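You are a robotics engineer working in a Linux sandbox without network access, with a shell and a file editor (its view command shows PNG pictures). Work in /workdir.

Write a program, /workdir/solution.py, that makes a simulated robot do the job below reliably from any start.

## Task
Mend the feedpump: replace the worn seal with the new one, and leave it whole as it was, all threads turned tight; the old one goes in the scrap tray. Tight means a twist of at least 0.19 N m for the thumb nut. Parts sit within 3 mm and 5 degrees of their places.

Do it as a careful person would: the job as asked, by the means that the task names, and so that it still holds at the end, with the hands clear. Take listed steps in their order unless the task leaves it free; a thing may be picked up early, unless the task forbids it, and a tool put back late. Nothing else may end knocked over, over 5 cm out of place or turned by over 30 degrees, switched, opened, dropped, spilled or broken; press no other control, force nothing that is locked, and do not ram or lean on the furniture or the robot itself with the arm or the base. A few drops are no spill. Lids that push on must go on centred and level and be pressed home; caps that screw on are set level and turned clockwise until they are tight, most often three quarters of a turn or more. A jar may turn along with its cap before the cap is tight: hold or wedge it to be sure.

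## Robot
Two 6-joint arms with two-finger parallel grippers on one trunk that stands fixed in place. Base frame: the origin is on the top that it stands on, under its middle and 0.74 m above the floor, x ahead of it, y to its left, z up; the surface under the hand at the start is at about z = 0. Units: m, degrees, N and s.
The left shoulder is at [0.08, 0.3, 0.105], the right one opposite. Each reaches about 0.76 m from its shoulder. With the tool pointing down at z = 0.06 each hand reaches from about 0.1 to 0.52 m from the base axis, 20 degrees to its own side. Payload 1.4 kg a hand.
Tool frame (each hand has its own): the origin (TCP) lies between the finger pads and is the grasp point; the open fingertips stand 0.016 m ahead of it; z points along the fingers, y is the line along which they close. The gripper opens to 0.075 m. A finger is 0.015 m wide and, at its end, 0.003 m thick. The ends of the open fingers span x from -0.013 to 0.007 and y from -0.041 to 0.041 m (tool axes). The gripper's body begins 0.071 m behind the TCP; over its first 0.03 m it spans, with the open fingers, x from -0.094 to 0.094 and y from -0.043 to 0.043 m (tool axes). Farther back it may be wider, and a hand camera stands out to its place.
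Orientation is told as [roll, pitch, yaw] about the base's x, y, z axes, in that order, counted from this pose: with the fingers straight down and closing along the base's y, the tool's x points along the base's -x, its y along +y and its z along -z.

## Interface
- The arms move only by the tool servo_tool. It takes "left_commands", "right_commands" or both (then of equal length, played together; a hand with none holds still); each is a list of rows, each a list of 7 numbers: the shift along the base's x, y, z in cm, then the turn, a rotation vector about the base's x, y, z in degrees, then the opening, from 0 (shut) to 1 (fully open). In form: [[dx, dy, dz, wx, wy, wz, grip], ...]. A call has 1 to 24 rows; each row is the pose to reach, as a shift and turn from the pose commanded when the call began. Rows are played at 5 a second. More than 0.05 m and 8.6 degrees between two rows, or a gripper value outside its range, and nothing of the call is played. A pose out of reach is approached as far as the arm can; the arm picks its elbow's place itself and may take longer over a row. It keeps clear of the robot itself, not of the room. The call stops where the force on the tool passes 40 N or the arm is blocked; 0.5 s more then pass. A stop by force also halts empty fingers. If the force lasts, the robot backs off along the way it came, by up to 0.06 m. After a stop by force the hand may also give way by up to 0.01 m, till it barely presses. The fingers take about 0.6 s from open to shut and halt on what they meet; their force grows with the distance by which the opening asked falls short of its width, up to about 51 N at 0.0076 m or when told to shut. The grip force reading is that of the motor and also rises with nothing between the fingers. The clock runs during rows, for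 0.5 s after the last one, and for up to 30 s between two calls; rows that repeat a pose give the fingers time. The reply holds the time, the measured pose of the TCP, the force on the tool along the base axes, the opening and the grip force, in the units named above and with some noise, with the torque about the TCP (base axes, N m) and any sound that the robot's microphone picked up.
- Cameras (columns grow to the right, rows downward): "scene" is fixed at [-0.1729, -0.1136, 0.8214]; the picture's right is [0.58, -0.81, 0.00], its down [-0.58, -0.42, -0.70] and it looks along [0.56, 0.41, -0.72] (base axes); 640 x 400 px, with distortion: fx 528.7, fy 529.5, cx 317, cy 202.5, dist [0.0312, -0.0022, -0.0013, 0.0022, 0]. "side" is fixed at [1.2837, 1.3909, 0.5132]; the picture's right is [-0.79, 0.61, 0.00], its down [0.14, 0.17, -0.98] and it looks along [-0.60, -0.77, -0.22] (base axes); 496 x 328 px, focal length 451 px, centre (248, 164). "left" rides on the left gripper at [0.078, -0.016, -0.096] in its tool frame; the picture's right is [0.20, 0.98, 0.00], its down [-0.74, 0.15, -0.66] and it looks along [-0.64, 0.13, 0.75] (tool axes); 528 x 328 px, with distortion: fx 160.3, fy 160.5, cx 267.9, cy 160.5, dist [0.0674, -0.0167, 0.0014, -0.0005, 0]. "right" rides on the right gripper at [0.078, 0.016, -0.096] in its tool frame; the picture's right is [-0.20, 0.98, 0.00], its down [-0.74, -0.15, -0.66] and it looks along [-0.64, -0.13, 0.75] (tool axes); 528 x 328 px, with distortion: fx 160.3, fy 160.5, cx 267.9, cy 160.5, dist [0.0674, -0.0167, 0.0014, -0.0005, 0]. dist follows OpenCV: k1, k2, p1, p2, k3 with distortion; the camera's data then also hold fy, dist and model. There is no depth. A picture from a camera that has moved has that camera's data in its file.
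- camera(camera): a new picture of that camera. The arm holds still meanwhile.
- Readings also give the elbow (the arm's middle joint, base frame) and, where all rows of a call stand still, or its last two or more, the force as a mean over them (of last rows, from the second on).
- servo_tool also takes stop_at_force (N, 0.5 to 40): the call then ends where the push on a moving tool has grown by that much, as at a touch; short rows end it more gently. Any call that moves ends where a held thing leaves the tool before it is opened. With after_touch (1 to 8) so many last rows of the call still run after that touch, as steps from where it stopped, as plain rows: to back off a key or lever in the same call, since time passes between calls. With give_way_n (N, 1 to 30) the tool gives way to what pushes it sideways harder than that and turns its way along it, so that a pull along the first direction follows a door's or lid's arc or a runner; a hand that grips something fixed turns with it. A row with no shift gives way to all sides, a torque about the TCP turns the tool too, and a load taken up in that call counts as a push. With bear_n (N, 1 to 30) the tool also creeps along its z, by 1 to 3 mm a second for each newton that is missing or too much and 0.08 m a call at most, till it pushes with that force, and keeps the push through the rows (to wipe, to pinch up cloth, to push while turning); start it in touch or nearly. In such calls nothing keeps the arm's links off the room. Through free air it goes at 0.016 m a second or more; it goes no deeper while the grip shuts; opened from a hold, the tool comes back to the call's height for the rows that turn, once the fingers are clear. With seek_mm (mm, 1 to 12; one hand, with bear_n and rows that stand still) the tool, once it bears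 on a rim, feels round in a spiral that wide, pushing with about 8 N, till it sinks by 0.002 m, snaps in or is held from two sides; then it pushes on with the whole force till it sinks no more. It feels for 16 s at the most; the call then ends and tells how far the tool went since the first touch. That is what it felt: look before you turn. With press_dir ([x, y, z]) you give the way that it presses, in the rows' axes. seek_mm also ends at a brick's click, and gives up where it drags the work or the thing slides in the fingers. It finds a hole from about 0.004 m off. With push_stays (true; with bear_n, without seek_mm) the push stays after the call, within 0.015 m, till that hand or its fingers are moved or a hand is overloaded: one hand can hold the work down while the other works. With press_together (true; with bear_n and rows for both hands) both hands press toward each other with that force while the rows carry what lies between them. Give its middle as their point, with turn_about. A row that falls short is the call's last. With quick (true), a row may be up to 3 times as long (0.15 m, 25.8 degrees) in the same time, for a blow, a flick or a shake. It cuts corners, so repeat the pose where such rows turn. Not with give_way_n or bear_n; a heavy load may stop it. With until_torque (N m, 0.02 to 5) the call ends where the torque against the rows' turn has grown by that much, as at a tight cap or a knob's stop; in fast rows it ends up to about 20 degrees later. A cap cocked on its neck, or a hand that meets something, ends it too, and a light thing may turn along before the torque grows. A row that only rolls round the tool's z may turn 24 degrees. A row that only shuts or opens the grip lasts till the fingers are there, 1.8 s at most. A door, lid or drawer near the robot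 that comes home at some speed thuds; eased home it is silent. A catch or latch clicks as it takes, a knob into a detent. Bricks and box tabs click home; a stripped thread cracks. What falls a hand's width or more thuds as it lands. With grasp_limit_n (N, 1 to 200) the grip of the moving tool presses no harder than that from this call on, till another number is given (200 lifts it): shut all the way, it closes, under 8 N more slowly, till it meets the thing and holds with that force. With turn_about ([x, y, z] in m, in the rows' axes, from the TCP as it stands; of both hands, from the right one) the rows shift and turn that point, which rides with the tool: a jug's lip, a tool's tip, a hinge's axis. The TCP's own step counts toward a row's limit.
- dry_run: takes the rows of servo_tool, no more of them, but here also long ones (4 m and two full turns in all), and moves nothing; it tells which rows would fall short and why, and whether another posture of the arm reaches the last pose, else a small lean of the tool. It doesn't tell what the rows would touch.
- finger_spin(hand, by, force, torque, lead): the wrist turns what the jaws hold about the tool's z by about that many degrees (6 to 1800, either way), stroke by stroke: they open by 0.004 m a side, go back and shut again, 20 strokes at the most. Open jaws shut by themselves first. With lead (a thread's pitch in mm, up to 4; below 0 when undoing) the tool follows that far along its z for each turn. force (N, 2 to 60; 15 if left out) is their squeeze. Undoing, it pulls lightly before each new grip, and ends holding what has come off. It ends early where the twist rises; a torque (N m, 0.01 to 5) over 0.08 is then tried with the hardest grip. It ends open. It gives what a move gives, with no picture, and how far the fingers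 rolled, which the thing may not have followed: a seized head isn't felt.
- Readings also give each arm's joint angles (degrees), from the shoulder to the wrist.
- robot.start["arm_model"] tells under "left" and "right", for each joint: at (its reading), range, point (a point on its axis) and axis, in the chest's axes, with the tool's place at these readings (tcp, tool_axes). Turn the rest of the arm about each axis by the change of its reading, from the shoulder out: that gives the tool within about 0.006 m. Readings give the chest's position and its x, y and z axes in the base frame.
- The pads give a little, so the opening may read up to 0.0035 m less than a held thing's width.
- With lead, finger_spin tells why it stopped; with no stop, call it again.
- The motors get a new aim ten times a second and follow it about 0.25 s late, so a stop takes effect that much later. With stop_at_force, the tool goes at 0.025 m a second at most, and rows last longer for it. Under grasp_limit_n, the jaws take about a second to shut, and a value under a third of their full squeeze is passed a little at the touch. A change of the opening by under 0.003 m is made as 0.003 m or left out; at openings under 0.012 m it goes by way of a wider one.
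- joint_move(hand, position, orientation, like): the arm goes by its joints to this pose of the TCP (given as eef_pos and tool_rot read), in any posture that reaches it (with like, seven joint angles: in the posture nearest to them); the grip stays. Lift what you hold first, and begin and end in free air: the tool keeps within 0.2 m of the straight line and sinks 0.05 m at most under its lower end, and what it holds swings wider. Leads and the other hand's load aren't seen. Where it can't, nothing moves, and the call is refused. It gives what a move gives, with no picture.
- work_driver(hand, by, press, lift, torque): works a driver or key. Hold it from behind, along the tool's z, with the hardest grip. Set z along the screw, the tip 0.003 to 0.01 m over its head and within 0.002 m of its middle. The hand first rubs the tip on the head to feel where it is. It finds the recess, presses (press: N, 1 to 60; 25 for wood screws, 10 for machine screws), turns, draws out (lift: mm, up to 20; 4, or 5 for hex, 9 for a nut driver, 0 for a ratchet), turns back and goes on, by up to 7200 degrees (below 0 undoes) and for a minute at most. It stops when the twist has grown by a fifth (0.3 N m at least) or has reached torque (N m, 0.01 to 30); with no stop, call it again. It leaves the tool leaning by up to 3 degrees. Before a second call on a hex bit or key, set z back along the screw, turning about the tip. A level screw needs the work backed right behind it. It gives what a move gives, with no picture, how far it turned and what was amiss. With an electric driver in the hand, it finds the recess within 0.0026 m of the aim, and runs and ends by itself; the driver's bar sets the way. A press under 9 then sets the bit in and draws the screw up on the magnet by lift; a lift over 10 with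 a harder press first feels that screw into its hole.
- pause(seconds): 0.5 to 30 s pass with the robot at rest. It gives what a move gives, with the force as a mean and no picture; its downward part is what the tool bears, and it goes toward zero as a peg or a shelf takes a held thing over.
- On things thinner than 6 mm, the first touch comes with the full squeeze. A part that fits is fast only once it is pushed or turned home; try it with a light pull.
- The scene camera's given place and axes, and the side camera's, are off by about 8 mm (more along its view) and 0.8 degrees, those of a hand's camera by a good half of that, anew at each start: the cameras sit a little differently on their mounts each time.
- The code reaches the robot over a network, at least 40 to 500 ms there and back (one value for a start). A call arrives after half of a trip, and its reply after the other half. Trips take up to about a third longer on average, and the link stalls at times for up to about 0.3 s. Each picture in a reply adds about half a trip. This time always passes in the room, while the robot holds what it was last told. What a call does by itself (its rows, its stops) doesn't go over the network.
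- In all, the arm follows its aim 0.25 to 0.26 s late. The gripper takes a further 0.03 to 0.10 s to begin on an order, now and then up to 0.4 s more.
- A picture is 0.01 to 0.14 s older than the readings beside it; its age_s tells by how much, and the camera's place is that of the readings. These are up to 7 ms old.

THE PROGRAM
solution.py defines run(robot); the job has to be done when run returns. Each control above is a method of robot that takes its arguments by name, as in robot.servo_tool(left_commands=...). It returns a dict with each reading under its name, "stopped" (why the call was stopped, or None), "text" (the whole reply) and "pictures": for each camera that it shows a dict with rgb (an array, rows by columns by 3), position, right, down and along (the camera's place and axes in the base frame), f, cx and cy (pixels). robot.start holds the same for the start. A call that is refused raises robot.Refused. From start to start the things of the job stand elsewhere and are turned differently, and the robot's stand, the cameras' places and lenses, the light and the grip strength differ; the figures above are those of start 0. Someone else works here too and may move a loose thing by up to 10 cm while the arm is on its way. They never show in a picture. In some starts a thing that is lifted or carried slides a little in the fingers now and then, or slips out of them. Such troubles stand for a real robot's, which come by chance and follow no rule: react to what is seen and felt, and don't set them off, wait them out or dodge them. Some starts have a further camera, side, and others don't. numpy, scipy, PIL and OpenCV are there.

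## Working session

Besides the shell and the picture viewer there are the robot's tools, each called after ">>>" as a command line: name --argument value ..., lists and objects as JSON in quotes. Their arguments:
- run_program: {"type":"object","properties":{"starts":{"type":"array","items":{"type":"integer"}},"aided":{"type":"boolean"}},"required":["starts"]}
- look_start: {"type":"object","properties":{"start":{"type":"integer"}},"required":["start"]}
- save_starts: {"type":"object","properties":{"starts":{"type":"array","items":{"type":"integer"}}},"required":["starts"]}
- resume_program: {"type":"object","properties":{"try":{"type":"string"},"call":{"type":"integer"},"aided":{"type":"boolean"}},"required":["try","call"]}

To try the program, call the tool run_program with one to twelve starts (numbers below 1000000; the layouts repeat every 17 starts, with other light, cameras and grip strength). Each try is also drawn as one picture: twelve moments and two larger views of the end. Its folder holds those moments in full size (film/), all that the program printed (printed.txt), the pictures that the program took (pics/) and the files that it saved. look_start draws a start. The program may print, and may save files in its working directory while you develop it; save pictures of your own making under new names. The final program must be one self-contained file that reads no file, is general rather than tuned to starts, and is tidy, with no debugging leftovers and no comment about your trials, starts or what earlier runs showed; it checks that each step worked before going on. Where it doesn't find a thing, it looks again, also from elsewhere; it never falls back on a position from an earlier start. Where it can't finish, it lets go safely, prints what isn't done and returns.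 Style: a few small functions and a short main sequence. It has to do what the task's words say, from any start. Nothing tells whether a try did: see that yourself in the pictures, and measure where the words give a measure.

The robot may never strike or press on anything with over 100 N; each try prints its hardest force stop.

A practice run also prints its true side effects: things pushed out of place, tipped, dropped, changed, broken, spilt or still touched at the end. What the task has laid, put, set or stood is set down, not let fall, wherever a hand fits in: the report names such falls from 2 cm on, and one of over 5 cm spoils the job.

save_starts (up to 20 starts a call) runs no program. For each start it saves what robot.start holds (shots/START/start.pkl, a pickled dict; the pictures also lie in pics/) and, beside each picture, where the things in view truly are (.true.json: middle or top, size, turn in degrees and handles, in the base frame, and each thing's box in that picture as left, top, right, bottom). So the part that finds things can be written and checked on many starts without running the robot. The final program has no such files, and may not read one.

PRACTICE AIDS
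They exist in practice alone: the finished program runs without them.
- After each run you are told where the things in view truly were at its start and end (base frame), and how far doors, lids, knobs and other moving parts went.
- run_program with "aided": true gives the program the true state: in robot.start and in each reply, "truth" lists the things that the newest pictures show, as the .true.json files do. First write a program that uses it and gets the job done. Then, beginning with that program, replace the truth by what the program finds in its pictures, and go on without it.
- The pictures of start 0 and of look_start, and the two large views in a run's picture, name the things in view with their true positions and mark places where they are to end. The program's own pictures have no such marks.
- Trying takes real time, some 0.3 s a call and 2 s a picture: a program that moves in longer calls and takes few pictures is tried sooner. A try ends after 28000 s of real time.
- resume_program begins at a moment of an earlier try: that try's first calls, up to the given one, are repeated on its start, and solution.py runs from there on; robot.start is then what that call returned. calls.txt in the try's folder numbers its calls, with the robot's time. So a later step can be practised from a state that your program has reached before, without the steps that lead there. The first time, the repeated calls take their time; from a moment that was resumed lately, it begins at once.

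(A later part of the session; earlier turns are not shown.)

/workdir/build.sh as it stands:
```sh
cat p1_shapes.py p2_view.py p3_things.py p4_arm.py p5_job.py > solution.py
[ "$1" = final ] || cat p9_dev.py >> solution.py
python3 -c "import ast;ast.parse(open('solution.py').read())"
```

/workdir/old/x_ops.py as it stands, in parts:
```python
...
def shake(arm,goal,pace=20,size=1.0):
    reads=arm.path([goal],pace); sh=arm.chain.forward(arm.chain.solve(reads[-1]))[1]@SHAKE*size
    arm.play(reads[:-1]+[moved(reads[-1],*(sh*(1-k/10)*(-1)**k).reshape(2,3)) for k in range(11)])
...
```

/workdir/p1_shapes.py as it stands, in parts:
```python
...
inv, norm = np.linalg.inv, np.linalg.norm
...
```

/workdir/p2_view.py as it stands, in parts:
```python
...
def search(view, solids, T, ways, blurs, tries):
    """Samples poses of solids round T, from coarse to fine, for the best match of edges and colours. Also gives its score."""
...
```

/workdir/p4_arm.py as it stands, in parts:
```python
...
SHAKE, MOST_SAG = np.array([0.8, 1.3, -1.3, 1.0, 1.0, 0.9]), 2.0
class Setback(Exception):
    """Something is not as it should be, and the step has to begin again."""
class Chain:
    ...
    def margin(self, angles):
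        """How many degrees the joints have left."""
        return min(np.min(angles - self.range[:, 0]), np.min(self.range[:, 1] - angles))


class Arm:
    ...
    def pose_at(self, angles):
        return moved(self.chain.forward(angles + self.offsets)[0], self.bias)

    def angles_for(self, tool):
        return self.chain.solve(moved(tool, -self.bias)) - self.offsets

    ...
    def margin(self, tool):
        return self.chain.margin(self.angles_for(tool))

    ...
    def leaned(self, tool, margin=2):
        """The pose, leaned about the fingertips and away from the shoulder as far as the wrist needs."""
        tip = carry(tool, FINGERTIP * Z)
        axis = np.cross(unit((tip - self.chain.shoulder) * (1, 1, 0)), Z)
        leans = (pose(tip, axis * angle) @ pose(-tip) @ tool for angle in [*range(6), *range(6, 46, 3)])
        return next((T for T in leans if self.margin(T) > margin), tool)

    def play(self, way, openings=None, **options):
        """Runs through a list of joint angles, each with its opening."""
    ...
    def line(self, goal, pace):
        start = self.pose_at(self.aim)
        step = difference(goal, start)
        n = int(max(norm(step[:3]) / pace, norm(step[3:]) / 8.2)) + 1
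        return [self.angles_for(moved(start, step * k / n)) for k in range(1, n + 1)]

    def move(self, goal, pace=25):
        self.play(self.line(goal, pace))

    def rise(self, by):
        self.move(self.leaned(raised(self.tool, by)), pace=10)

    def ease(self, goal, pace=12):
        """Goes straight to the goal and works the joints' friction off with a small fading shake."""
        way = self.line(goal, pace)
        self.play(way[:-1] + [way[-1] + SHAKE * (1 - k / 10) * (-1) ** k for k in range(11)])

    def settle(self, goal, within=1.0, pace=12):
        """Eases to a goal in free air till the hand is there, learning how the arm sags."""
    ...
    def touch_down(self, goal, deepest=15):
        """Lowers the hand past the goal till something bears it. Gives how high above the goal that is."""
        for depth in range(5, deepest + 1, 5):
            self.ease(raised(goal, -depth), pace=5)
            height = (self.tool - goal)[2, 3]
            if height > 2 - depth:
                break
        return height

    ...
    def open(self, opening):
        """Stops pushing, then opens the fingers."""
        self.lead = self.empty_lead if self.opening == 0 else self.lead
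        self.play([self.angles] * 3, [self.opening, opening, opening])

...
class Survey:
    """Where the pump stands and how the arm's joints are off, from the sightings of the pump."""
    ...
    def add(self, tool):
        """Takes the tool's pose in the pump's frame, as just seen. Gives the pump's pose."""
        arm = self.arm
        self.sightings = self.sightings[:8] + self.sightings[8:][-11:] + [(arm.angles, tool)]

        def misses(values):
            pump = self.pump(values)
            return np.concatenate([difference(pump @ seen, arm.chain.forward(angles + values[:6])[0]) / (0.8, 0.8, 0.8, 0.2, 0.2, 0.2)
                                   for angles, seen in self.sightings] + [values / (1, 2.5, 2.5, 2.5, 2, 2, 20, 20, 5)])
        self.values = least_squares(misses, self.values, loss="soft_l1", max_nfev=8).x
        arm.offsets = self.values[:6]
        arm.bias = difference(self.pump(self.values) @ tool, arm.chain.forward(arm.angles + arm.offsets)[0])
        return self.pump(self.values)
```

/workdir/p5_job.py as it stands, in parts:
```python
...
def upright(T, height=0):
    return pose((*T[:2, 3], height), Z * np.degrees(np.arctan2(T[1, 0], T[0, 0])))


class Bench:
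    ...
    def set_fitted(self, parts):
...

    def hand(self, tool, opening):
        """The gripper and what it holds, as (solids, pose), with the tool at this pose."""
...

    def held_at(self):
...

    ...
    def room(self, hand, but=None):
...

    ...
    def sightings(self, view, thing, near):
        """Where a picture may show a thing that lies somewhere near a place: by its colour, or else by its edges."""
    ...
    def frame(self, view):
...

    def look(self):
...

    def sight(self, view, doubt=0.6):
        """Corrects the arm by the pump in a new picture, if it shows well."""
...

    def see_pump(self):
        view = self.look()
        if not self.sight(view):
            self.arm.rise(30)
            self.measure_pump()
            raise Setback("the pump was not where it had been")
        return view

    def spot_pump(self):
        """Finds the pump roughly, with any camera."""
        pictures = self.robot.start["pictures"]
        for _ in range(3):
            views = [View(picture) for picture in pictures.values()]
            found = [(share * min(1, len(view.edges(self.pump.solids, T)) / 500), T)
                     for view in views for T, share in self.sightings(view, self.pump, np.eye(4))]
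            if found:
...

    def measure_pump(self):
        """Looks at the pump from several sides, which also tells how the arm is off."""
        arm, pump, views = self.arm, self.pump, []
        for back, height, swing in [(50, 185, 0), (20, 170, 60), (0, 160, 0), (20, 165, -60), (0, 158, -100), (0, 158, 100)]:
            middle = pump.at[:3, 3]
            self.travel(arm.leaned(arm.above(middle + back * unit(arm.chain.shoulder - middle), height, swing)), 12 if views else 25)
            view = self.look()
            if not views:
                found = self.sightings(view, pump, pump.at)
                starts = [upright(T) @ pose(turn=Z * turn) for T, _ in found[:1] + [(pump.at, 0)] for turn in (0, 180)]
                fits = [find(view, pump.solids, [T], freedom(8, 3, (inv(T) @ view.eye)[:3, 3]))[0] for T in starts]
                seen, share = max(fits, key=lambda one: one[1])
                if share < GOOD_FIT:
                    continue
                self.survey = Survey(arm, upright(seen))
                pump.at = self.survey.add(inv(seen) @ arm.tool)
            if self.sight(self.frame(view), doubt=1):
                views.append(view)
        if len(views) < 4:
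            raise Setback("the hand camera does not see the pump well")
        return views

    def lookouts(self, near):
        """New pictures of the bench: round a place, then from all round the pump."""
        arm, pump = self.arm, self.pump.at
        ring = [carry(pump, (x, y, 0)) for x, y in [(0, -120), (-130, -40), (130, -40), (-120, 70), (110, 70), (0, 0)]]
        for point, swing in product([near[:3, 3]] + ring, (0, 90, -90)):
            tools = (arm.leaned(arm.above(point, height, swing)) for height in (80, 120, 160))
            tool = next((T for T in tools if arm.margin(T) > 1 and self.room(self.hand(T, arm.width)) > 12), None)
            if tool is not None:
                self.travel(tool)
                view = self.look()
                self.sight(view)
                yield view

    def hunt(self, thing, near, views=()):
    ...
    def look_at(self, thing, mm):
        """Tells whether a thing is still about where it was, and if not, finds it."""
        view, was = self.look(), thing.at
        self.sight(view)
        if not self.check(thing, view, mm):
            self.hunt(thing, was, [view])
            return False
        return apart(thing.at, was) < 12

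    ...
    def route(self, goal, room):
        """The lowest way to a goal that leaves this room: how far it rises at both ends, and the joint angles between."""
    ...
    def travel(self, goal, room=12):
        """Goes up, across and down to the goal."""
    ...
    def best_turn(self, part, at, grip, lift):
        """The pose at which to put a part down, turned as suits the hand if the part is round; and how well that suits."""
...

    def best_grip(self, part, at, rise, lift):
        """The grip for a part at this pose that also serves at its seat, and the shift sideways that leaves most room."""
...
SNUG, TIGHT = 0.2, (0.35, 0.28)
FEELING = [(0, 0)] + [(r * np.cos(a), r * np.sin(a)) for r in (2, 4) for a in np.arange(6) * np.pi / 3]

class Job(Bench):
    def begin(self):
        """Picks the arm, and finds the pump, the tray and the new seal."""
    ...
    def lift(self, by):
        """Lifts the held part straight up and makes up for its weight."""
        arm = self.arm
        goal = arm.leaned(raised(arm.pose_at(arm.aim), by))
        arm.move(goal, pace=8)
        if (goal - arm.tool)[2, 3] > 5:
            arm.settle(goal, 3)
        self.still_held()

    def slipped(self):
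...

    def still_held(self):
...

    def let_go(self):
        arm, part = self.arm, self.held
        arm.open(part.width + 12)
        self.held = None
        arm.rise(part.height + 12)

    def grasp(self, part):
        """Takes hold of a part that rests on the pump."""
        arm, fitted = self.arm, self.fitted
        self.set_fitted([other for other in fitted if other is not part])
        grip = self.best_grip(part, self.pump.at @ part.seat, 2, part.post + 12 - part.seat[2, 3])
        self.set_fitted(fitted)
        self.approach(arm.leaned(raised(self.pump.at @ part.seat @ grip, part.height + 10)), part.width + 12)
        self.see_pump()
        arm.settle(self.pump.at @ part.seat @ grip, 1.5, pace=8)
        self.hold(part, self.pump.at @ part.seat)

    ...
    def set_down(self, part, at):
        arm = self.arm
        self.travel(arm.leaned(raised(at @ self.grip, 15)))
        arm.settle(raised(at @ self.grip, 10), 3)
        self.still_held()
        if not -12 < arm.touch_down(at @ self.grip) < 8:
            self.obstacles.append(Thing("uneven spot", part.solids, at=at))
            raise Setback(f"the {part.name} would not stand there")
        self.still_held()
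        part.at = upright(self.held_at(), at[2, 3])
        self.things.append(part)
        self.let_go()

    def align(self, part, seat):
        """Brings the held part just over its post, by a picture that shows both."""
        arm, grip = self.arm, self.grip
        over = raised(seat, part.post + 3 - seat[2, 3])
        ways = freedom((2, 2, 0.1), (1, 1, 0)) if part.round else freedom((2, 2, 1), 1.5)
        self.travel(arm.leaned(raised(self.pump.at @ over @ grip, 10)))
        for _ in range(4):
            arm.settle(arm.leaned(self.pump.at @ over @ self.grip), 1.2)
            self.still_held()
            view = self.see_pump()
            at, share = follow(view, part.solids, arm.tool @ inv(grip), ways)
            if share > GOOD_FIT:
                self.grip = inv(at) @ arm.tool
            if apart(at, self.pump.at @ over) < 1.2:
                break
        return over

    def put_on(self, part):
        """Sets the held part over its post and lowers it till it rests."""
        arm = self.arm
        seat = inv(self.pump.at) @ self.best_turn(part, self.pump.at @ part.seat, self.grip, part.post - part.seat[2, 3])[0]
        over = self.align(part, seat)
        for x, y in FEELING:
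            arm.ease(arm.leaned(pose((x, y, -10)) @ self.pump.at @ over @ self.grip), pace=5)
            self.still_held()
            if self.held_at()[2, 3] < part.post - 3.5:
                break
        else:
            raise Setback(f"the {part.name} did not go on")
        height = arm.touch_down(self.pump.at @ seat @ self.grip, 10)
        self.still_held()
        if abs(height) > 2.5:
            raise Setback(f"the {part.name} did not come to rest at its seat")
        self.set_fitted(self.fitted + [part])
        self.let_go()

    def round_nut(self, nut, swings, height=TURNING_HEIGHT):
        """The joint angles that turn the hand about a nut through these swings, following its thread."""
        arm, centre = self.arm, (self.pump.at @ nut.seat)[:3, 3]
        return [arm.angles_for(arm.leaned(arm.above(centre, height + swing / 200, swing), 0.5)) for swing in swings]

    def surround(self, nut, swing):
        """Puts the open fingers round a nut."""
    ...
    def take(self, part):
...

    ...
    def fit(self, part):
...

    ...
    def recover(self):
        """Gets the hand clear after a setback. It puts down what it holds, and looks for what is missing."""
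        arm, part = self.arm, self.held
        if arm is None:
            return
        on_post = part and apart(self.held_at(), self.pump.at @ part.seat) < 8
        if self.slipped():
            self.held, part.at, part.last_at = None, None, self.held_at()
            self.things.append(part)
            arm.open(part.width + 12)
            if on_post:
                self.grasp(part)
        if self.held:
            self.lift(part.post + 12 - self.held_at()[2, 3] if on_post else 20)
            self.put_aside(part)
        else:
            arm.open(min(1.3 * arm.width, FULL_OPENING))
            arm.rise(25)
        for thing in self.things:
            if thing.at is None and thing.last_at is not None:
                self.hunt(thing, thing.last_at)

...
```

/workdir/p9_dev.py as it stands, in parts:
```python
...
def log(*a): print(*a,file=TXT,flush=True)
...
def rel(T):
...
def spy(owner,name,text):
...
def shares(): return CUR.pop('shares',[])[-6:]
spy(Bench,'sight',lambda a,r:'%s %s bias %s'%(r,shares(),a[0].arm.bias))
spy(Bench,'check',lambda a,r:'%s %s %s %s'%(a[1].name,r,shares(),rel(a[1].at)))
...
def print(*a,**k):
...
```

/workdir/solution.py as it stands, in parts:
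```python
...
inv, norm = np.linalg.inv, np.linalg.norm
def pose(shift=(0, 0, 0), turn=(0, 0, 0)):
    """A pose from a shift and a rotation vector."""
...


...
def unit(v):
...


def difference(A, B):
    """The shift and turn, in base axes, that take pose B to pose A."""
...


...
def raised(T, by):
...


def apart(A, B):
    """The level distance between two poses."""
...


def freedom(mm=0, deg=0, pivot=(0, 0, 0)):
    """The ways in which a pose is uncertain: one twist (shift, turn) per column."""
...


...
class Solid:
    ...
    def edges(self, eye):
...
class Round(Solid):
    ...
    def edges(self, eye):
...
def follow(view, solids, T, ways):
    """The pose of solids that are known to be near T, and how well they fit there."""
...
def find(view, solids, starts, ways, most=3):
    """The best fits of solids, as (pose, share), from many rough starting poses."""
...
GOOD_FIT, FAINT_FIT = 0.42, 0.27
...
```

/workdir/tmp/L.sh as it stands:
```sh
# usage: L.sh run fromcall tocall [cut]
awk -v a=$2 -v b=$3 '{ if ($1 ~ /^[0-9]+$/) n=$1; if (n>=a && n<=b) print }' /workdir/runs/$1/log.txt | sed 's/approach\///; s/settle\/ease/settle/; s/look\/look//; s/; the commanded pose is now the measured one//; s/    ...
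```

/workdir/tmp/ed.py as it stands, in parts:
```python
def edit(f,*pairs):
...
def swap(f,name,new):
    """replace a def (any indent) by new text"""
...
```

```bash
cd /workdir && sh tmp/L.sh 020_start0 280 372 165 'settle lead|set_down|let_go|put_on/ease|travel|pick_up/(settle|ease|lift|hold)' | cut -c1-165; sh tmp/L.sh 020_start0 292 297 150 'settle lead' | grep put_on/ease
```

```text
 . hold thumb nut part in tool [ 1.4 -0. 17.3]
286 t772 put_on/align/settle [-25.2 -0.1 144.2][ 0.2 -12.4 164.6] F [ 1 -1 -1] w24.4 g51 
287 t775 put_on/align/settle [-26.6 -0.3 147. ][ 0.2 -12.3 164.7] F [-2 0 -2] w24.4 g52 
288 t778 put_on/align/settle [-26.1 -0.7 144.6][ -0. -12.3 164.9] F [0 1 0] w24.4 g51 
289 t781 put_on/align/settle [-25.3 -1. 147.5][ 0.2 -12.7 164.9] F [ 0 -1 0] w24.4 g51 
290 PIC put_on/align/see_pump/ | TRUTH thumb nut [ -2.1 -96.9 7. 64. 0. ] [-28.3 -0. 134. -38. 3. ]
 . sight True [0.68] bias [-0.2 -0.4 -0.6 0.2 -0.2 -0.1]
291 t785 put_on/align/settle [-27.9 -0.1 147.3][ 0.3 -12.5 164.6] F [-2 -1 0] w24.4 g52 
292 PIC put_on/align/see_pump/ | TRUTH thumb nut [ -2.1 -96.9 7. 64. 0. ] [-31.1 1.4 135. -37. 3. ]
 . sight True [0.65, 0.65] bias [-0.2 -0.8 -0.4 0.2 -0.3 -0.3]
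 . align thumb nut [0.67] in tool [ 3.4 -0.2 16.9] at [-28.4 0.7 130.4][-0.4 0.7 29.7]
PRINT fit a thumb nut: the thumb nut did not go on
306 t827 recover/lift/move [-28.3 1.9 147.2][ -0.3 -13. 165. ] F [-3 0 -2] w24.4 g51 
 . free_spot [ -60. -100. 0.][ 0. 0. 45.]
 . touch_down 1.5
317 PIC pick_up/look_at/ | TRUTH thumb nut [ -2.1 -96.9 7. 64. 0. ] [-65.8 -99.7 7. -22. 0. ]
 . sight True [0.55, 0.55] bias [0.1 0.6 0.2 0.3 0.3 0.5]
 . check thumb nut True [0.68, 0.68, 0.68] [ -65.9 -100.2 0. ][ 0. 0. 45.]
318 t854 pick_up/touch_down/ease [-64.6 -98.9 19. ][ -0.3 -13. -180. ] F [0 0 3] w38.6 g0 
 . touch_down 1.8
319 PIC pick_up/ 
 . check thumb nut True [0.62, 0.62, 0.62] [-64.3 -99.8 1.8][ 0. 0. 45.]
 . hold thumb nut part in tool [ 1.4 0. 17.3]
327 t872 put_on/align/settle [-24.6 -2.1 147.6][ -0.2 -12.3 165.3] F [0 0 0] w24.4 g50 
328 t875 put_on/align/settle [-26.3 0.2 146.9][ -0.2 -12.7 164.9] F [-2 1 -1] w24.4 g51 
329 t878 put_on/align/settle [-25.7 0.4 146.7][ -0.2 -12.5 164.8] F [-1 -1 -1] w24.4 g50 
330 t881 put_on/align/settle [-25.8 -0.6 145.2][ 0. -12.4 165. ] F [1 1 0] w24.4 g51 
331 PIC put_on/align/see_pump/ | TRUTH thumb nut [ -2.1 -96.9 7. 64. 0. ] [-29. 0.7 133. -36. 0. ]
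 . sight True [0.68] bias [ 0.2 -0.2 -0.6 0.1 -0.1 -0.1]
332 t885 put_on/align/settle [-26.4 -0.6 144.3][ 0.3 -13.1 164.9] F [ 0 0 -1] w24.4 g51 
333 t888 put_on/align/settle [-26.3 -0.3 145.3][ 0.1 -13.2 165. ] F [-2 0 -2] w24.4 g52 
334 PIC put_on/align/see_pump/ | TRUTH thumb nut [ -2.1 -96.9 7. 64. 0. ] [-30.4 0.7 134. -36. 1. ]
 . sight True [0.71, 0.71] bias [ 0.1 -0.6 -0.6 0.1 -0.1 -0.1]
 . align thumb nut [0.67] in tool [ 2.6 -0.2 17. ] at [-27.9 0.7 128.4][ 0.4 0.1 29.9]
PRINT fit a thumb nut: the thumb nut did not go on
348 t930 recover/lift/move [-27.4 0.8 150.1][ 0.2 -13.8 165.3] F [-4 -1 -4] w24.4 g51 
 . free_spot [ -60. -100. 0.][ 0. 0. 45.]
 . touch_down 0.7
360 PIC pick_up/look_at/ | TRUTH thumb nut [ -2.1 -96.9 7. 64. 0. ] [-65.8 -98.3 7. -20. 0. ]
 . sight True [0.53, 0.53] bias [0.5 0.3 0.4 0.3 0.3 0.3]
 . check thumb nut True [0.67, 0.66, 0.66] [-66.4 -99. 0. ][ 0. 0. 44.7]
361 t960 pick_up/touch_down/ease [-62.8 -98.8 18.8][ 0. -12.2 179.8] F [1 1 3] w38.4 g0 
 . touch_down 1.6
362 PIC pick_up/ 
 . check thumb nut True [0.63, 0.63, 0.63] [-65.5 -98.6 1.6][ 0. 0. 44.7]
 . hold thumb nut part in tool [ 0.8 0. 17.7]
370 t978 put_on/align/settle [-25.1 0.6 147. ][ -0.2 -12.3 164.5] F [ 0 0 -1] w24.4 g51 
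371 t981 put_on/align/settle [-25.5 -0.4 145.9][ 0.3 -12.3 164.9] F [2 0 2] w24.4 g51 
372 PIC put_on/align/see_pump/ | TRUTH thumb nut [ -2.1 -96.9 7. 64. 0. ] [-29. 0.7 133. -34. 0. ]
 . sight True [0.67] bias [-0.1 -0.1 -0.6 0.1 -0.1 -0.1]
 . align thumb nut [0.68] in tool [ 1.8 -0. 17.5] at [-27.3 0.6 127.7][-0.1 -0.2 29.7]
293 t789 put_on/ease [-28.2 0.4 144.6][ -1. -13.1 165. ] F [ 1 -1 4] w24.4 g51 
294 t792 put_on/ease [-28. 0.9 144.7][ -1.3 -13. 165.2] F [-3 0 1] w24.4 g51 
295 t795 put_on/ease [-28.2 0.6 144.6][ -1.3 -12.9 165. ] F [-2 1 0] w24.4 g50 
296 t798 put_on/ease [-28.4 0.1 144.5][ -1.4 -13.2 165.2] F [ 3 -1 4] w24.4 g51 
297 t801 put_on/ease [-28. 0.3 144.6][ -1.4 -13.6 165.2] F [-1 0 3] w24.4 g51 
```

```bash
cd /workdir && cat > tmp/A.py <<'EOF'
import sys,re,glob,numpy as np
np.set_printoptions(precision=1,suppress=True,linewidth=200)
V=lambda s:np.array([float(x) for x in s.split()])
H={'thumb nut':6.5,'new seal':5,'seal collar':4.5,'pump head':20,'clamp bar':4.4}
for f in sorted(sum([glob.glob(f'/workdir/runs/{b}_start*/log.txt') for b in sys.argv[1:]],[])):
    tr={}; out=[]; mount=''; pend=None
    for l in open(f):
        if 'find_mount' in l: mount=l.split('find_mount')[1].strip()
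        if 'TRUTH' in l:
            for t in l.split('TRUTH ')[1].split('; '):
                tr[t[:t.index(' [')]]=[V(x) for x in re.findall(r'\[(.*?)\]',t)]
        m=re.search(r'\. align (.*?) \[.* at \[(.*?)\]',l)
        if m and m.group(1) in tr:
            at=V(m.group(2)); t=min(tr[m.group(1)],key=lambda u:np.linalg.norm(u[:3]-at)); e=t[:3]-at-(0,0,H[m.group(1)])
            out.append('%s%+.1f,%+.1f,%+.1f'%(m.group(1).split()[1][0],*e)); pend=1
        m=re.search(r'\. touch_down (\S+)',l)
        if m and pend: out[-1]+='(%s)'%m.group(1); pend=None
        if 'PRINT' in l: pend=None
    print(f.split('/')[-2][1:],' '.join(out[:8]))
EOF
python3 tmp/A.py 019 020
```

```text
19_start0 s-0.5,-0.1,+0.0(0.2) c-1.0,+0.0,-0.8(0.3) h-1.5,+0.3,-0.7(0.6)
19_start10 
19_start11 s-0.8,-0.3,-0.2(0.5) c+0.1,+0.1,-0.3(0.2) h+0.4,-0.4,-0.8(0.4) b+1.3,+0.2,+1.3(-0.8) n-1.0,+0.4,-0.8(0.1) n-0.4,-0.2,-0.6(0.8)
19_start15 s+0.1,-0.8,+0.4(-0.1) c-0.8,+0.1,-0.6(0.6) h+1.0,-0.4,+0.4(-0.1) b+1.9,+0.4,+0.7(-0.8) n-0.7,+0.4,-0.7(-0.4)
19_start2 s-0.1,+0.6,-0.7(0.4) c-0.3,-0.0,-0.6(0.2) h+0.9,-0.1,-0.2(-0.0) b+1.2,+0.2,+0.4(-0.8) n-0.3,+0.3,-0.2(-0.2) n+1.2,-0.1,+0.1(-0.9)
19_start3 s+0.1,-0.2,+0.2(0.1) c+0.1,-0.3,+0.1(-0.7) h-0.1,-0.2,-0.8(-0.3) b+0.8,+0.2,+0.4(-1.1) n+0.4,+0.2,-0.3(-0.8) n+1.3,-0.1,+1.2(-1.3)
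19_start4 s+0.1,-0.7,-0.3(0.7) c-0.3,-1.1,+0.2(-0.3) h-0.1,-0.2,-0.1(-0.5) b-0.5,-0.3,+0.7(-0.4) n-1.9,-0.6,-0.4(-0.3) n-1.0,-1.0,-0.6(-0.4)
19_start5 s+0.8,+0.6,+0.9(-1.0) c+1.0,+0.1,+0.2(-1.0)
19_start6 s-1.0,+0.2,-0.7(0.5) c-1.6,-0.3,-0.4(0.6) h+0.7,+0.0,+0.4(-0.1) b+1.5,+0.0,+0.4(-0.2) n-0.3,+0.7,-0.6(-0.5) n-0.6,+0.2,-0.3(-0.2)
19_start7 s+0.9,+0.1,+0.1(0.0) c+1.3,+0.3,+1.1(-0.5) h-0.4,+0.1,-1.5(1.7) b+2.0,+0.4,+0.6(-0.2) n-0.2,-0.1,+0.1(-0.5) n+0.9,+0.8,-0.4(-0.5)
19_start8 s+0.2,+0.0,+0.1(-0.4) c-0.2,-0.6,+0.0(0.1) h+0.8,+0.0,+0.4(0.3) b+1.0,+0.4,+1.0(-0.3) n+0.7,+0.4,-0.4(-0.1) n+0.8,-0.1,+0.4(-0.7)
19_start9 s+0.7,-0.4,+0.4(-0.6) c-0.5,-0.7,+0.2(-0.5) h+0.7,-0.6,-0.3(-0.5) b+0.3,-1.1,+0.5(-0.8) n-0.5,-0.8,-0.1(-1.0) n+0.5,-0.7,+1.0(-1.6)
20_start0 s+0.1,+1.2,-0.8(0.9) c-0.7,-0.6,+0.2(0.2) h-1.5,+0.0,-0.8(0.3) b+0.7,+0.2,+1.3(-0.8) n-2.7,+0.7,-1.9 n-2.5,+0.0,-0.9 n-1.7,+0.1,-1.2(0.1) n-1.3,-1.3,-1.2(0.7)
20_start1 
20_start10 s+0.7,+0.0,-0.5(0.2) c-0.5,-0.6,+0.2(-0.0) h-0.5,-0.3,-0.5(0.4) b+0.2,+0.3,+0.1(-1.3) n-0.8,-0.4,+0.3(-1.4) n-0.3,-0.3,-0.3(-1.1)
20_start12 s+0.4,-2.3,-1.0(1.7) c+1.0,-0.2,-0.3(0.8) h+0.8,-0.7,-0.4(0.7) b+1.2,+0.3,+1.3(-1.1) n-0.7,-0.4,-1.6(1.0) n-0.8,-0.0,-2.1(1.0)
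20_start14 s-0.2,-0.5,+0.7(-0.6) c+0.1,+0.1,+0.4(-0.7) h-1.1,-0.6,-0.2(0.4) b-0.3,+0.7,+0.5(-0.6) n-0.9,+0.0,+0.3(-1.0) n-0.6,+0.0,+0.3(-1.3)
20_start15 s+0.3,+0.1,+0.0 s+0.4,-0.3,-0.6(0.4) c+0.1,+0.3,-0.3(0.5) h-0.1,+0.1,-0.8(0.8) b+1.8,+0.8,+0.9(-0.4) n-0.2,-0.6,-0.7(0.5) n+0.3,+0.8,-1.0(0.3)
20_start16 s-0.2,+0.3,-0.5(0.6) c-0.1,+0.2,-0.6(0.2) h+0.3,-0.5,+0.1(-0.1) b+1.0,+0.9,+0.8(-1.0) n-1.1,-0.5,-0.4(-0.6) n-0.6,-0.4,-0.3(-0.5)
20_start24 s+2.6,+0.7,-0.1(-7.3) s+1.5,+0.9,-0.7(-6.6) s+0.4,+0.1,-0.4(-7.3) s+0.3,+0.6,-0.4(-7.3) s+0.4,-0.4,-0.3(9.7)
20_start30 s-0.8,-0.6,+1.3(-1.2) c-0.2,-0.3,+1.2(-1.0) h+0.3,+0.4,+0.3(0.1) b+1.8,+0.4,+1.3(-0.8) n+0.2,+0.5,+1.2(-1.4) n+0.8,+0.1,+1.0(-1.1)
20_start35 s+0.7,+0.5,+0.2(-0.2) c+0.2,+0.1,+0.0(-0.2) h-1.1,-1.7,-0.5(0.2) b-0.6,-1.0,+0.2(-0.0) n+0.0,-0.2,+0.6(-0.7) n+0.4,-0.4,+0.3(-0.8)
20_start40 s-0.3,-1.0,+0.1(0.2) c-3.6,+0.2,+0.6 c-3.5,-0.6,+0.9(-0.8) h-0.6,-1.0,+0.2 h-0.4,-0.8,-0.9(0.2) b+0.9,-0.4,+0.5(-0.5) n+0.1,-0.0,+0.1 n+0.5,-0.2,-0.8
20_start5 
```

```bash
cd /workdir && sh tmp/L.sh 020_start40 284 296 165 'settle lead|set_down|let_go|travel|pick_up/(settle|ease|lift|hold)' | cut -c1-150; sh tmp/L.sh 020_start40 376 412 165 'settle lead|set_down|let_go|pick_up/(settle|ease|lift|hold)' | cut -c1-150 | awk 'NR<14 || NR>19'
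```

```text
285 t731 put_on/align/settle [ 32.3 1.8 150.9][ -1.5 -20.3 -179.7] F [-1 1 -5] w39.8 g55 
286 t734 put_on/align/settle [ 31.5 0.8 147.6][ -0.2 -20.3 -179.9] F [ 1 -1 -2] w39.8 g55 
287 PIC put_on/align/see_pump/ | TRUTH seal collar [ 0. -0. 85. 15. 0.]; pump head [ -4.2 1.4 147. -1. 0. ]
 . sight True [0.69] bias [-1.5 -0.6 -1.6 0.5 0. -0.1]
288 t737 put_on/align/settle [ 34. -0.7 145.6][ 0.8 -18.4 179.6] F [ 1 0 -4] w39.8 g55 
289 t740 put_on/align/settle [ 32.8 0.1 149. ][ 0.3 -18.8 179.9] F [ 0 0 -5] w39.8 g55 
290 PIC put_on/align/see_pump/ | TRUTH pump head [ -1.4 -0. 150. 0. 1. ]
 . sight True [0.88, 0.69] bias [-0.9 -0.3 -1.4 0.3 0.2 -0. ]
291 t744 put_on/align/settle [ 33.1 -0.5 148.9][ 0.4 -18.6 -179.9] F [-1 0 -6] w39.8 g56 
292 PIC put_on/align/see_pump/ | TRUTH pump head [ -0.7 -0.7 150. 0. 1. ]
 . sight True [0.88, 0.7] bias [-0.7 -0.7 -1.3 0.3 0.3 -0.1]
 . align pump head [0.88] in tool [-25. -0.2 28.6] at [ -0.1 0.3 129.8][ 0.1 -0.1 0. ]
293 t748 put_on/ease [ 31.7 1.7 144.8][ -0.8 -19.2 -179.8] F [-1 0 -2] w39.8 g55 
294 t751 put_on/ease [ 31.7 2.2 144.7][ -0.3 -19. 179.8] F [ 1 0 -1] w39.8 g55 
295 t754 put_on/ease [ 30.8 1.7 144.8][ -0.7 -19. -179.9] F [ 2 -2 0] w39.8 g55 
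296 t757 put_on/ease [ 30.9 1.4 144.9][ -1.2 -19.3 -179.6] F [ 2 -1 -1] w39.8 g55 
377 t940 put_on/align/travel/move [-118.8 -0.9 39.5][ 0.9 -0.2 -106. ] F [ 1 1 -2] w24.5 g55 
378 t942 put_on/align/travel [-27.6 -1.4 187.9][ -4.6 1.4 -118.9] F [ 0 0 -2] w24.5 g54 
379 t943 put_on/align/travel/move [-25.6 0.4 166.5][ -1.2 0.8 -119.4] F [1 1 2] w24.5 g55 
380 t946 put_on/align/settle [-25.9 -0. 148.3][ -0.4 0.4 -120. ] F [-2 0 -1] w24.5 g55 
381 t949 put_on/align/settle [-28. 1. 146.3][ -0.4 0.4 -119.6] F [ 1 0 -1] w24.5 g56 
382 PIC put_on/align/see_pump/ | TRUTH thumb nut [-46.7 -96.2 7. 128. 0. ] [-28.3 -0. 136. 23. 0. ]
 . sight True [0.64] bias [-0.1 -0.9 0.8 0.5 -0.4 -0.3]
 . align thumb nut [0.76] in tool [-0.8 0. 17.3] at [-28.4 0. 129.4][ 0.5 0.4 45.2]
383 t953 put_on/ease [-27.7 2.1 142.9][ -1. 0.8 -120.1] F [0 0 3] w24.5 g55 
384 t956 put_on/ease [-28.2 2. 143.1][ -0.8 0.8 -120.2] F [2 0 4] w24.5 g55 
385 t959 put_on/ease [-28.3 1.8 143. ][ -1. 1.1 -120.2] F [-2 0 2] w24.5 g55 
386 t962 put_on/ease [-27.9 1.8 143.1][ -1.1 1.2 -120.3] F [1 1 2] w24.5 g55 
387 t964 put_on/ease [-27.8 1.8 143.1][ -1.4 1.2 -119.8] F [-2 1 0] w24.5 g56 
394 t985 put_on/ease [-26.9 3.4 143.1][ -2. 0.7 -120. ] F [-1 2 0] w24.5 g55 
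395 t988 put_on/ease [-27.3 4.5 143.3][ -1.2 0.7 -120. ] F [ 0 -1 3] w24.5 g55 
PRINT fit a thumb nut: the thumb nut did not go on
396 t989 recover/lift/move [-27. 3.9 149.7][ -0.9 0.6 -120. ] F [-2 0 -2] w24.5 g55 
 . free_spot [ 20. -100. 0.][0. 0. 0.]
 . touch_down -0.2
404 t1005 pick_up/travel [ 17.5 -97.9 44. ][ -0.7 -0. -179. ] F [ 0 0 -2] w38.5 g0 
406 PIC pick_up/look_at/ | TRUTH thumb nut [ 15.6 -99. 7. -23. 0. ] [-46.7 -96.2 7. 128. 0. ]
 . sight True [0.51, 0.52] bias [ 1.1 1. 0.2 -0.2 0. 0.2]
 . check thumb nut True [0.66, 0.66, 0.66] [ 15.3 -98.3 0. ][ 0. 0. -0.1]
407 t1013 pick_up/touch_down/ease [ 13.5 -97. 16.5][ -0.6 -0.5 179.9] F [0 1 4] w38.5 g0 
 . touch_down -0.0
408 PIC pick_up/ 
 . check thumb nut True [0.65, 0.65, 0.65] [ 15.1 -97.9 -0. ][ 0. 0. -0.1]
 . hold thumb nut part in tool [ 1.4 0. 16.9]
PRINT fit a thumb nut: stopped in row 1 (left hand): the held thing left the tool
```

```bash
cd /workdir && sh tmp/L.sh 020_start1 146 176 165 'zzz' | cut -c1-150 | grep -v "hunt\|PIC"; sh tmp/L.sh 020_start5 104 117 165 'zzz' | cut -c1-150
```

```text
146 t404 scrap/set_down/travel [200.1 1.1 44.1][ -0.5 0.5 179.7] F [ 1 -3 1] w19.2 g56 
147 t407 scrap/set_down/settle [198.4 -0.5 33.8][ 0.1 -0.1 179.8] F [0 0 1] w19.2 g56 
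 . settle lead [-0. 0.1 -0.1 -0.3 -0.1 0.2] miss [-0.2 0.6 1.1 0.1 -0. -0.2]
148 t410 scrap/set_down/touch_down/ease [199.5 2.7 25. ][ -0.9 0.6 -179.8] F [ 0 -1 6] w19.2 g57 
 . touch_down 2.3
149 t411 scrap/set_down/let_go/open [199.1 2.8 25.4][ -0.9 0.6 -179.7] F [0 1 0] w33.3 g0 
150 t413 scrap/set_down/let_go/rise/move [198.6 3.3 42.2][ -0.6 0.6 -179.5] F [ 0 0 -1] w33.3 g0 
==== step 7 fit the new seal call 150 cpu 31
 . sight True [0.66] bias [-0.3 -0. 2.6 -0.1 -0. -0.3]
 . sight True [0.51, 0.4, 0.32, 0.0, 0.56, 0.55] bias [-1.2 -1.6 7.6 0.3 -0. -0.4]
REHEARSE the hand finds no clear way
 . sight True [0.45, 0.45, 0.0, 0.0, 0.46, 0.52] bias [ 3.5 -1.7 -1.4 -0.4 -0.7 0. ]
 . sight False [0.29, 0.74, 0.73, 0.21, 0.0, 0.0] bias [ 3.5 -1.7 -1.4 -0.4 -0.7 0. ]
 . sight True [0.69, 0.69, 0.68, 0.7, 0.46, 0.56] bias [-4.5 17.1 25.1 3. 3.2 0.1]
REHEARSE pump head [ 1.9 -2.2 0. 0. 0. -0.5] 12
169 t460 pick_up/travel [-182.1 -80. 50.8][ 0.7 0.6 60.2] F [-5 -1 4] w33.3 g0 
170 t463 pick_up/settle [-183.6 -78.2 50.7][ 0.9 1.1 60. ] F [1 0 5] w33.3 g0 
171 t466 pick_up/settle [-184.1 -75.8 50.4][ 1.1 1.1 59.2] F [-2 1 8] w33.3 g0 
PRINT fit the new seal: something is in the hand's way
172 t468 recover/open [-184.9 -77.5 51.6][ 1.2 1.4 59.4] F [0 0 1] w43.0 g0 
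173 t469 recover/rise/move [-184. -78.5 69.7][ 0.3 1.6 59.5] F [ 0 0 -2] w43.0 g0 
174 t470 pick_up/travel [-181.7 -75.1 51.1][ 0.9 0.4 59.1] F [0 0 5] w33.3 g0 
175 t473 pick_up/settle [-181.8 -75.2 51. ][ 1. 0.9 59.3] F [-3 0 3] w33.3 g0 
176 t476 pick_up/settle [-182.6 -74.8 50.5][ 1. 0.7 59.2] F [-3 0 9] w32.9 g0 
PRINT fit the new seal: something is in the hand's way
104 t303 grasp/hold/shut [32.3 0.2 80.6][ -0.1 -19.9 -179.9] F [ 0 -1 0] w39.8 g57 
 . hold pump head part in tool [-24.1 0. 28.3]
105 t306 lift/move [ 33.2 0.3 150.3][ 0.5 -19.5 179.9] F [ 0 2 -6] w39.8 g57 
106 t309 lift/settle [ 32.4 1.2 150. ][ 0.9 -19.6 -179.9] F [ 2 -1 -3] w39.8 g57 
107 t311 lift/settle [ 33. 0.4 156. ][ 0.1 -19.8 179.8] F [ 0 1 -5] w39.8 g57 
 . settle lead [-0.1 -1.2 -1.1 0.9 0.3 -0.1] miss [-0.1 -0.6 -1.3 -0. 0.2 -0.2]
 . free_spot [-160. -80. 0.][0. 0. 0.]
108 t313 set_down/travel/move [ 34.5 -5.1 201.5][ -3.2 -20.7 -179. ] F [-1 0 -7] w39.8 g56 
109 t315 set_down/travel [-119.7 -85.8 107.3][ 0.9 -18.9 -179.7] F [ 1 0 -4] w39.8 g57 
110 t317 set_down/travel/move [-121.8 -84.6 50.2][ 0.7 -19.1 -179.8] F [ 0 -1 11] w39.8 g57 
111 t319 set_down/settle [-121.8 -84.9 50. ][ 0.6 -19.7 179.6] F [-2 -2 11] w39.8 g57 
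PRINT take off the pump head: something is in the hand's way
112 t321 recover/lift/move [-121.6 -84.9 50.3][ 0.5 -19.6 179.6] F [-5 -2 1] w39.8 g57 
 . free_spot [-160. -80. 0.][0. 0. 0.]
113 t322 recover/set_down/travel/move [-119.8 -85.5 54.8][ 1. -18.8 179.5] F [-5 -1 -2] w39.6 g57 
114 t322 recover/set_down/travel [-120. -85.4 54.5][ 1. -18.8 179.5] F [-3 -1 3] w39.4 g55 
115 t323 recover/set_down/travel/move [-120. -84.8 53.8][ 1. -18.9 179.4] F [-1 -2 18] w39.4 g56 
116 t326 recover/set_down/settle [-120.1 -85.5 53.2][ 0.5 -19.7 179.4] F [-7 -3 19] w39.4 g56 
PRINT take off the pump head: something is in the hand's way
117 t327 recover/lift/move [-119.4 -84.4 54.2][ 0.6 -19.6 179.3] F [-7 0 4] w39.4 g55 
 . free_spot [-160. -80. 0.][0. 0. 0.]
```

```bash
cd /workdir && sh tmp/L.sh 020_start5 100 103 200; sh tmp/L.sh 020_start5 140 157 130 'free_spot|PRINT' | tail -8; ls runs/020_start5/film; python3 -c "
import cv2,numpy as np,glob
f=sorted(glob.glob('runs/020_start5/film/*.png')); a=[cv2.imread(x) for x in f[-3:]]; print([x.shape for x in a],f[-3:])
im=cv2.imread('runs/020_start5/film.png'); print(im.shape); cv2.imwrite('tmp/a.png',im[im.shape[0]*45//100:])"
```

```text
100 t294 grasp/travel/move [ 33.8 1.3 135.7][ -1.2 -19.9 -179.2] F [ 1 -1 1] w51.8 g0 
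101 t297 grasp/settle [ 33.3 0.1 132.1][ -0.4 -20. -179.9] F [-1 0 1] w51.8 g0 
 . settle lead [-0.2 0.1 -0.2 -0. -0.1 0.1] miss [-0.5 -0.7 0.5 -0.2 -0.3 -0. ]
102 PIC grasp/see_pump/ | TRUTH clamp bar [ 77.1 -101.1 5. 0. 0. ]
 . sight True [0.71] bias [-1.8 -2.8 -0.1 0.1 -0.2 0. ]
103 t302 grasp/settle [32.5 -0.1 80.5][ 0. -19.8 180. ] F [-1 0 0] w51.8 g0 
 . settle lead [-0.1 -0. -0.3 0.2 0.1 0.2] miss [-0.1 0.1 -1. -0.1 0.1 -0. ]
150 t370 recover/set_down/travel/move [-118.3 -87. 52.5][ 1.2 -18.7 179.3] F [-3 1 17] w39.4 g56 
151 t372 recover/set_down/settle [-117.9 -86.7 52.1][ 0.8 -19.1 179.1] F [-7 -1 19] w39.4 g56 
152 t374 recover/lift/move [-120.2 -85.5 53. ][ 0.9 -18.9 179.3] F [-8 -1 2] w39.4 g56 
153 t375 recover/set_down/travel/move [-118.3 -86.2 54.3][ 1.4 -18.3 179.1] F [-4 0 -3] w39.4 g57 
154 t375 recover/set_down/travel [-120. -85. 54.2][ 1.3 -18.3 179.2] F [-3 0 0] w39.4 g56 
155 t376 recover/set_down/travel/move [-121.9 -83.4 52.7][ 0.7 -19.1 179.4] F [-1 -2 16] w39.4 g56 
156 t379 recover/set_down/settle [-122.1 -84.5 52.3][ 0.6 -20.2 179.5] F [-7 -3 18] w39.4 g57 
END call 156 t 379.1 cpu 26
00_0s.png
01_24s.png
02_55s.png
03_74s.png
04_96s.png
05_114s.png
06_151s.png
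07_180s.png
08_230s.png
09_270s.png
10_337s.png
11_379s.png
[(400, 640, 3), (400, 640, 3), (400, 640, 3)] ['runs/020_start5/film/09_270s.png', 'runs/020_start5/film/10_337s.png', 'runs/020_start5/film/11_379s.png']
(1000, 1280, 3)
```

View /workdir/tmp/a.png

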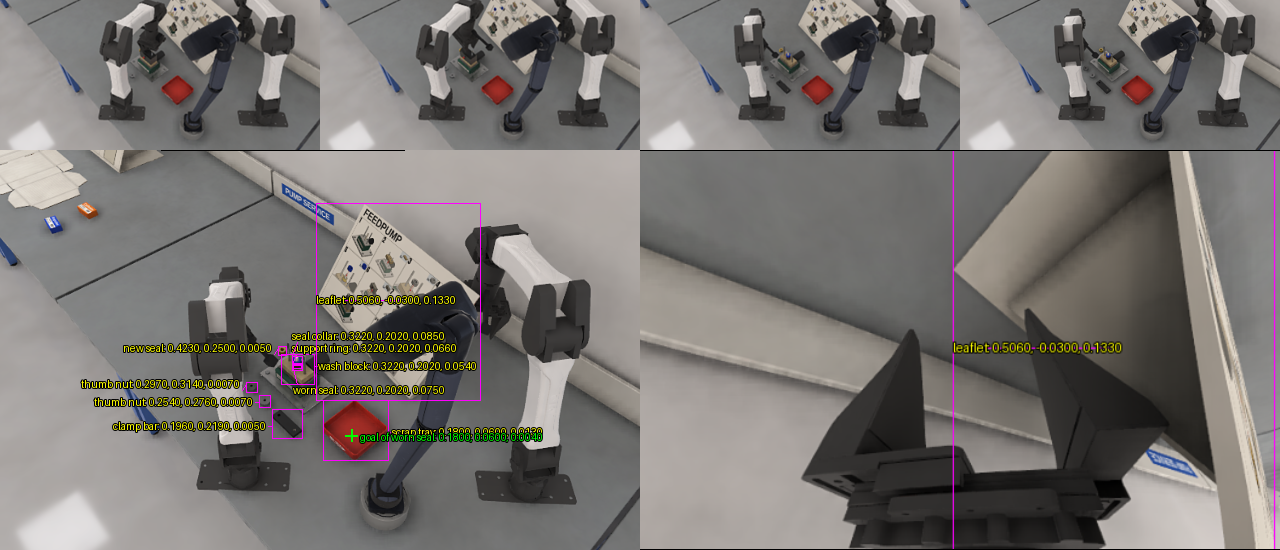

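```bash
cd /workdir && cat > tmp/e1.py <<'EOF'
from ed import *
swap('p5_job.py','sight','''
    def fit_pump(self, view, T):
        """The likeliest fit of the pump close to pose T, out of several, since its nested edges also fit a little way off."""
        def merit(found):
            off = difference(inv(found[0]) @ tool, inv(T) @ tool) / np.repeat([1.5, 0.35], 3)
            return found[1] - min(0.06, 0.005 * off @ off)

        solids, tool = self.pump.solids, self.arm.tool
        ways = freedom(1.5, 0.4, (inv(T) @ tool)[:3, 3])
        fits = [fit(view, solids, T @ pose(shift), ways) for shift in (0 * X, *(3 * np.eye(3)), *(-3 * np.eye(3)))]
        return max(fits + [follow(view, solids, T, ways)], key=merit)
''')
swap('p5_job.py','see_pump','''
    def see_pump(self):
        """Corrects the arm by the pump in a new picture."""
        arm, pump = self.arm, self.pump
        arm.bias = np.zeros(6)
        view = self.look()
        seen, share = self.fit_pump(view, pump.at)
        shifted, better = find(view, pump.solids, [pump.at], freedom((8, 8, 1), (0.3, 0.3, 3)))[0]
        if share < 0.38 or better > share + 0.08 and apart(shifted, seen) > 3:
            arm.rise(30)
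            self.measure_pump()
            raise Setback("the pump was not where it had been")
        arm.bias = difference(pump.at @ inv(seen) @ arm.tool, arm.tool)
        return self.frame(view)
''')
swap('p5_job.py','measure_pump','''
    def measure_pump(self):
        """Looks at the pump from several sides, which also tells how the arm is off."""
        arm, pump, views, survey = self.arm, self.pump, [], None
        for back, height, swing in [(50, 185, 0), (20, 170, 60), (0, 160, 0), (20, 165, -60), (0, 158, -100), (0, 158, 100)]:
            middle = pump.at[:3, 3]
            self.travel(arm.leaned(arm.above(middle + back * unit(arm.chain.shoulder - middle), height, swing)), 12 if views else 25)
            view, starts = self.look(), [pump.at]
            if not views:
                starts += [upright(T) for T, _ in self.sightings(view, pump, pump.at)[:1]]
                starts += [T @ pose(turn=180 * Z) for T in starts]
            rough = [find(view, pump.solids, [T], freedom(8, 3, (inv(T) @ view.eye)[:3, 3]))[0] for T in starts]
            fits = [self.fit_pump(view, T) for T in (max(rough, key=lambda one: one[1])[0], pump.at)]
            seen, share = max(fits, key=lambda one: one[1])
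            if share > GOOD_FIT and len(view.edges(pump.solids, seen)) > 200:
                survey = survey or Survey(arm, upright(seen))
                pump.at = survey.add(inv(seen) @ arm.tool)
                views.append(self.frame(view))
        if len(views) < 4:
            raise Setback("the hand camera does not see the pump well")
        return views
''')
edit('p4_arm.py',('self.sightings = self.sightings[:8] + self.sightings[8:][-11:] + [(arm.angles, tool)]','self.sightings.append((arm.angles, tool))'),
('''    def ease(self, goal, pace=12):
        """Goes straight to the goal and works the joints' friction off with a small fading shake."""
        way = self.line(goal, pace)
        self.play(way[:-1] + [''','''    def ease(self, goal, pace=12, rests=0):
        """Goes straight to the goal and, after so many rows of rest, works the joints' friction off with a small fading shake."""
        way = self.line(goal, pace)
        self.play(way[:-1] + way[-1:] * rests + ['''),
('self.ease(raised(goal, -depth), pace=5)','self.ease(raised(goal, -depth), pace=5, rests=2)'))
edit('p5_job.py',
('''            tool = next((T for T in tools if arm.margin(T) > 1 and self.room(self.hand(T, arm.width)) > 12), None)
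            if tool is not None:
                self.travel(tool)
                view = self.look()
                self.sight(view)
                yield view
''','''            tool = next((T for T in tools if arm.margin(T) > 1 and self.room(self.hand(T, arm.width)) > 12), None)
            if tool is not None and self.route(tool, 12):
                self.travel(tool)
                yield self.look()
'''),
('''        view, was = self.look(), thing.at
        self.sight(view)
''','''        view, was = self.look(), thing.at
'''),
('self.best_grip(part, self.pump.at @ part.seat, 2,','self.best_grip(part, self.pump.at @ part.seat, 3.5,'),
('        goal = arm.leaned(raised(arm.pose_at(arm.aim), by))\n        arm.move(goal, pace=8)','        goal = arm.leaned(raised(arm.tool, by))\n        arm.move(goal, pace=8)'),
('''    def let_go(self):''','''    def bring(self, at):
        """Carries the held part to above a place, and looks whether it has slid down in the fingers on the way."""
        arm, part = self.arm, self.held
        slides = np.arange(0, part.height - 10, 6)
        self.travel(arm.leaned(raised(at @ self.grip, 10 + max(slides, default=0))))
        self.still_held()
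        if len(slides) > 1:
            view, ways = self.look(), freedom((2, 1, 3), (1, 3, 1))
            view.screens = view.screens[:1]
            fits = [follow(view, part.solids, raised(self.held_at(), -slide), ways) for slide in slides]
            seen, share = max(fits, key=lambda one: one[1])
            if share > max(GOOD_FIT, fits[0][1] + 0.1) or share > GOOD_FIT and norm((seen - self.held_at())[:3, 3]) > 4:
                self.grip = inv(seen) @ arm.tool

    def let_go(self):'''),
('''        self.travel(arm.leaned(raised(at @ self.grip, 15)))
        arm.settle(raised(at @ self.grip, 10), 3)
''','''        self.bring(raised(at, 5))
        arm.settle(raised(at @ self.grip, 10), 3)
'''),
('''        self.travel(arm.leaned(raised(self.pump.at @ over @ grip, 10)))
''',''),
('self.lift(part.post + 12 - self.held_at()[2, 3] if on_post else 20)','self.lift(part.height + (max(part.post - self.held_at()[2, 3], 0) + 5 if on_post else 10))'))
swap('p5_job.py','align','''
    def align(self, part, over):
        """Brings the held part to a pose on the pump, by pictures that show both."""
        arm, grip = self.arm, self.grip
        ways = freedom((2, 2, 0.1), (1, 1, 0)) if part.round else freedom((2, 2, 1), 1.5)
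        for _ in range(4):
            arm.settle(arm.leaned(self.pump.at @ over @ self.grip), 1.2)
            self.still_held()
            view = self.see_pump()
            at, share = follow(view, part.solids, arm.tool @ inv(grip), ways)
            if share > GOOD_FIT:
                self.grip = inv(at) @ arm.tool
            if apart(self.held_at(), self.pump.at @ over) < 1.2:
                break
''')
swap('p5_job.py','put_on','''
    def put_on(self, part):
        """Sets the held part over its post and lowers it till it rests."""
        arm = self.arm
        seat = inv(self.pump.at) @ self.best_turn(part, self.pump.at @ part.seat, self.grip, part.post - part.seat[2, 3])[0]
        over = raised(seat, part.post + 3 - seat[2, 3])
        self.bring(self.pump.at @ over)
        for x, y in FEELING:
            self.align(part, over)
            for depth in (4.5, 10):
                arm.ease(arm.leaned(self.pump.at @ pose((x, y, -depth)) @ over @ self.grip))
            self.still_held()
            above = self.held_at()[2, 3] - part.post
            if above < -3.5:
                break
            self.grip = raised(self.grip, np.clip(above, -1, 6))
        else:
            raise Setback(f"the {part.name} did not go on")
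        height = arm.touch_down(self.pump.at @ seat @ self.grip, 10)
        self.still_held()
        if abs(height) > 2.5:
            raise Setback(f"the {part.name} did not come to rest at its seat")
        self.set_fitted(self.fitted + [part])
        self.let_go()
''')
edit('p5_job.py',('FEELING = [(0, 0)] + [(r * np.cos(a), r * np.sin(a)) for r in (2, 4) for a in np.arange(6) * np.pi / 3]','FEELING = [(0, 0), (0, 0), (2, 0), (-2, 0), (0, 2), (0, -2)]'))
edit('p9_dev.py',("spy(Bench,'sight',lambda a,r:'%s %s bias %s'%(r,shares(),a[0].arm.bias))","spy(Bench,'fit_pump',lambda a,r:'%.2f %s'%(r[1],shares() and difference(inv(r[0])@a[0].arm.tool,inv(a[2])@a[0].arm.tool)))\nspy(Job,'bring',lambda a,r:'%s %s'%(shares(),inv(a[0].grip)[:3,3]))"))
EOF
cd tmp && python3 e1.py && cd .. && cat > tmp/x1.py <<'EOF'
def experiment(j):
    j.begin(); nut=j.nuts[0]; j.take(nut); arm=j.arm; rng=np.random.default_rng(1)
    def ramp(goal,rows,amp,fade):
        a,b=arm.aim,arm.angles_for(goal)
        arm.play([a+(b-a)*(k+1)/rows+amp*SHAKE*(-1)**k for k in range(rows)]+[b+amp*SHAKE*(1-k/fade)*(-1)**k for k in range(fade+1)])
    for trial in range(40):
        seat=inv(j.pump.at)@j.best_turn(nut,j.pump.at@nut.seat,j.grip,9)[0]; over=raised(seat,nut.post+3-seat[2,3])
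        if trial%8==0: j.align(nut,over)
        else: arm.settle(arm.leaned(j.pump.at@over@j.grip),1.2)
        if trial%4==0: a=rng.uniform(0,6.3); x,y=1.3*np.cos(a),1.3*np.sin(a)
        G=lambda d:arm.leaned(j.pump.at@pose((x,y,-d))@over@j.grip)
        s='ABCD'[(trial+trial//4)%4]
        if s=='A': arm.ease(G(10),pace=5)
        if s=='B': arm.ease(G(4.5)); arm.ease(G(10))
        if s=='C': ramp(G(10),12,1.0,8)
        if s=='D': ramp(G(10),12,1.4,8)
        h=j.held_at(); log('TRIAL',s,'%d'%(h[2,3]-nut.post<-3.5),np.round([x,y],1),rel(h))
        if j.slipped(): return
        arm.rise(nut.post+12-h[2,3])
    arm.look()
experiment(job)
EOF
echo '{"code":"/workdir/tmp/x1.py"}' > dev.json; sh build.sh; python3 -m pyflakes solution.py 2>/dev/null | head
```

```text
(no output)
```

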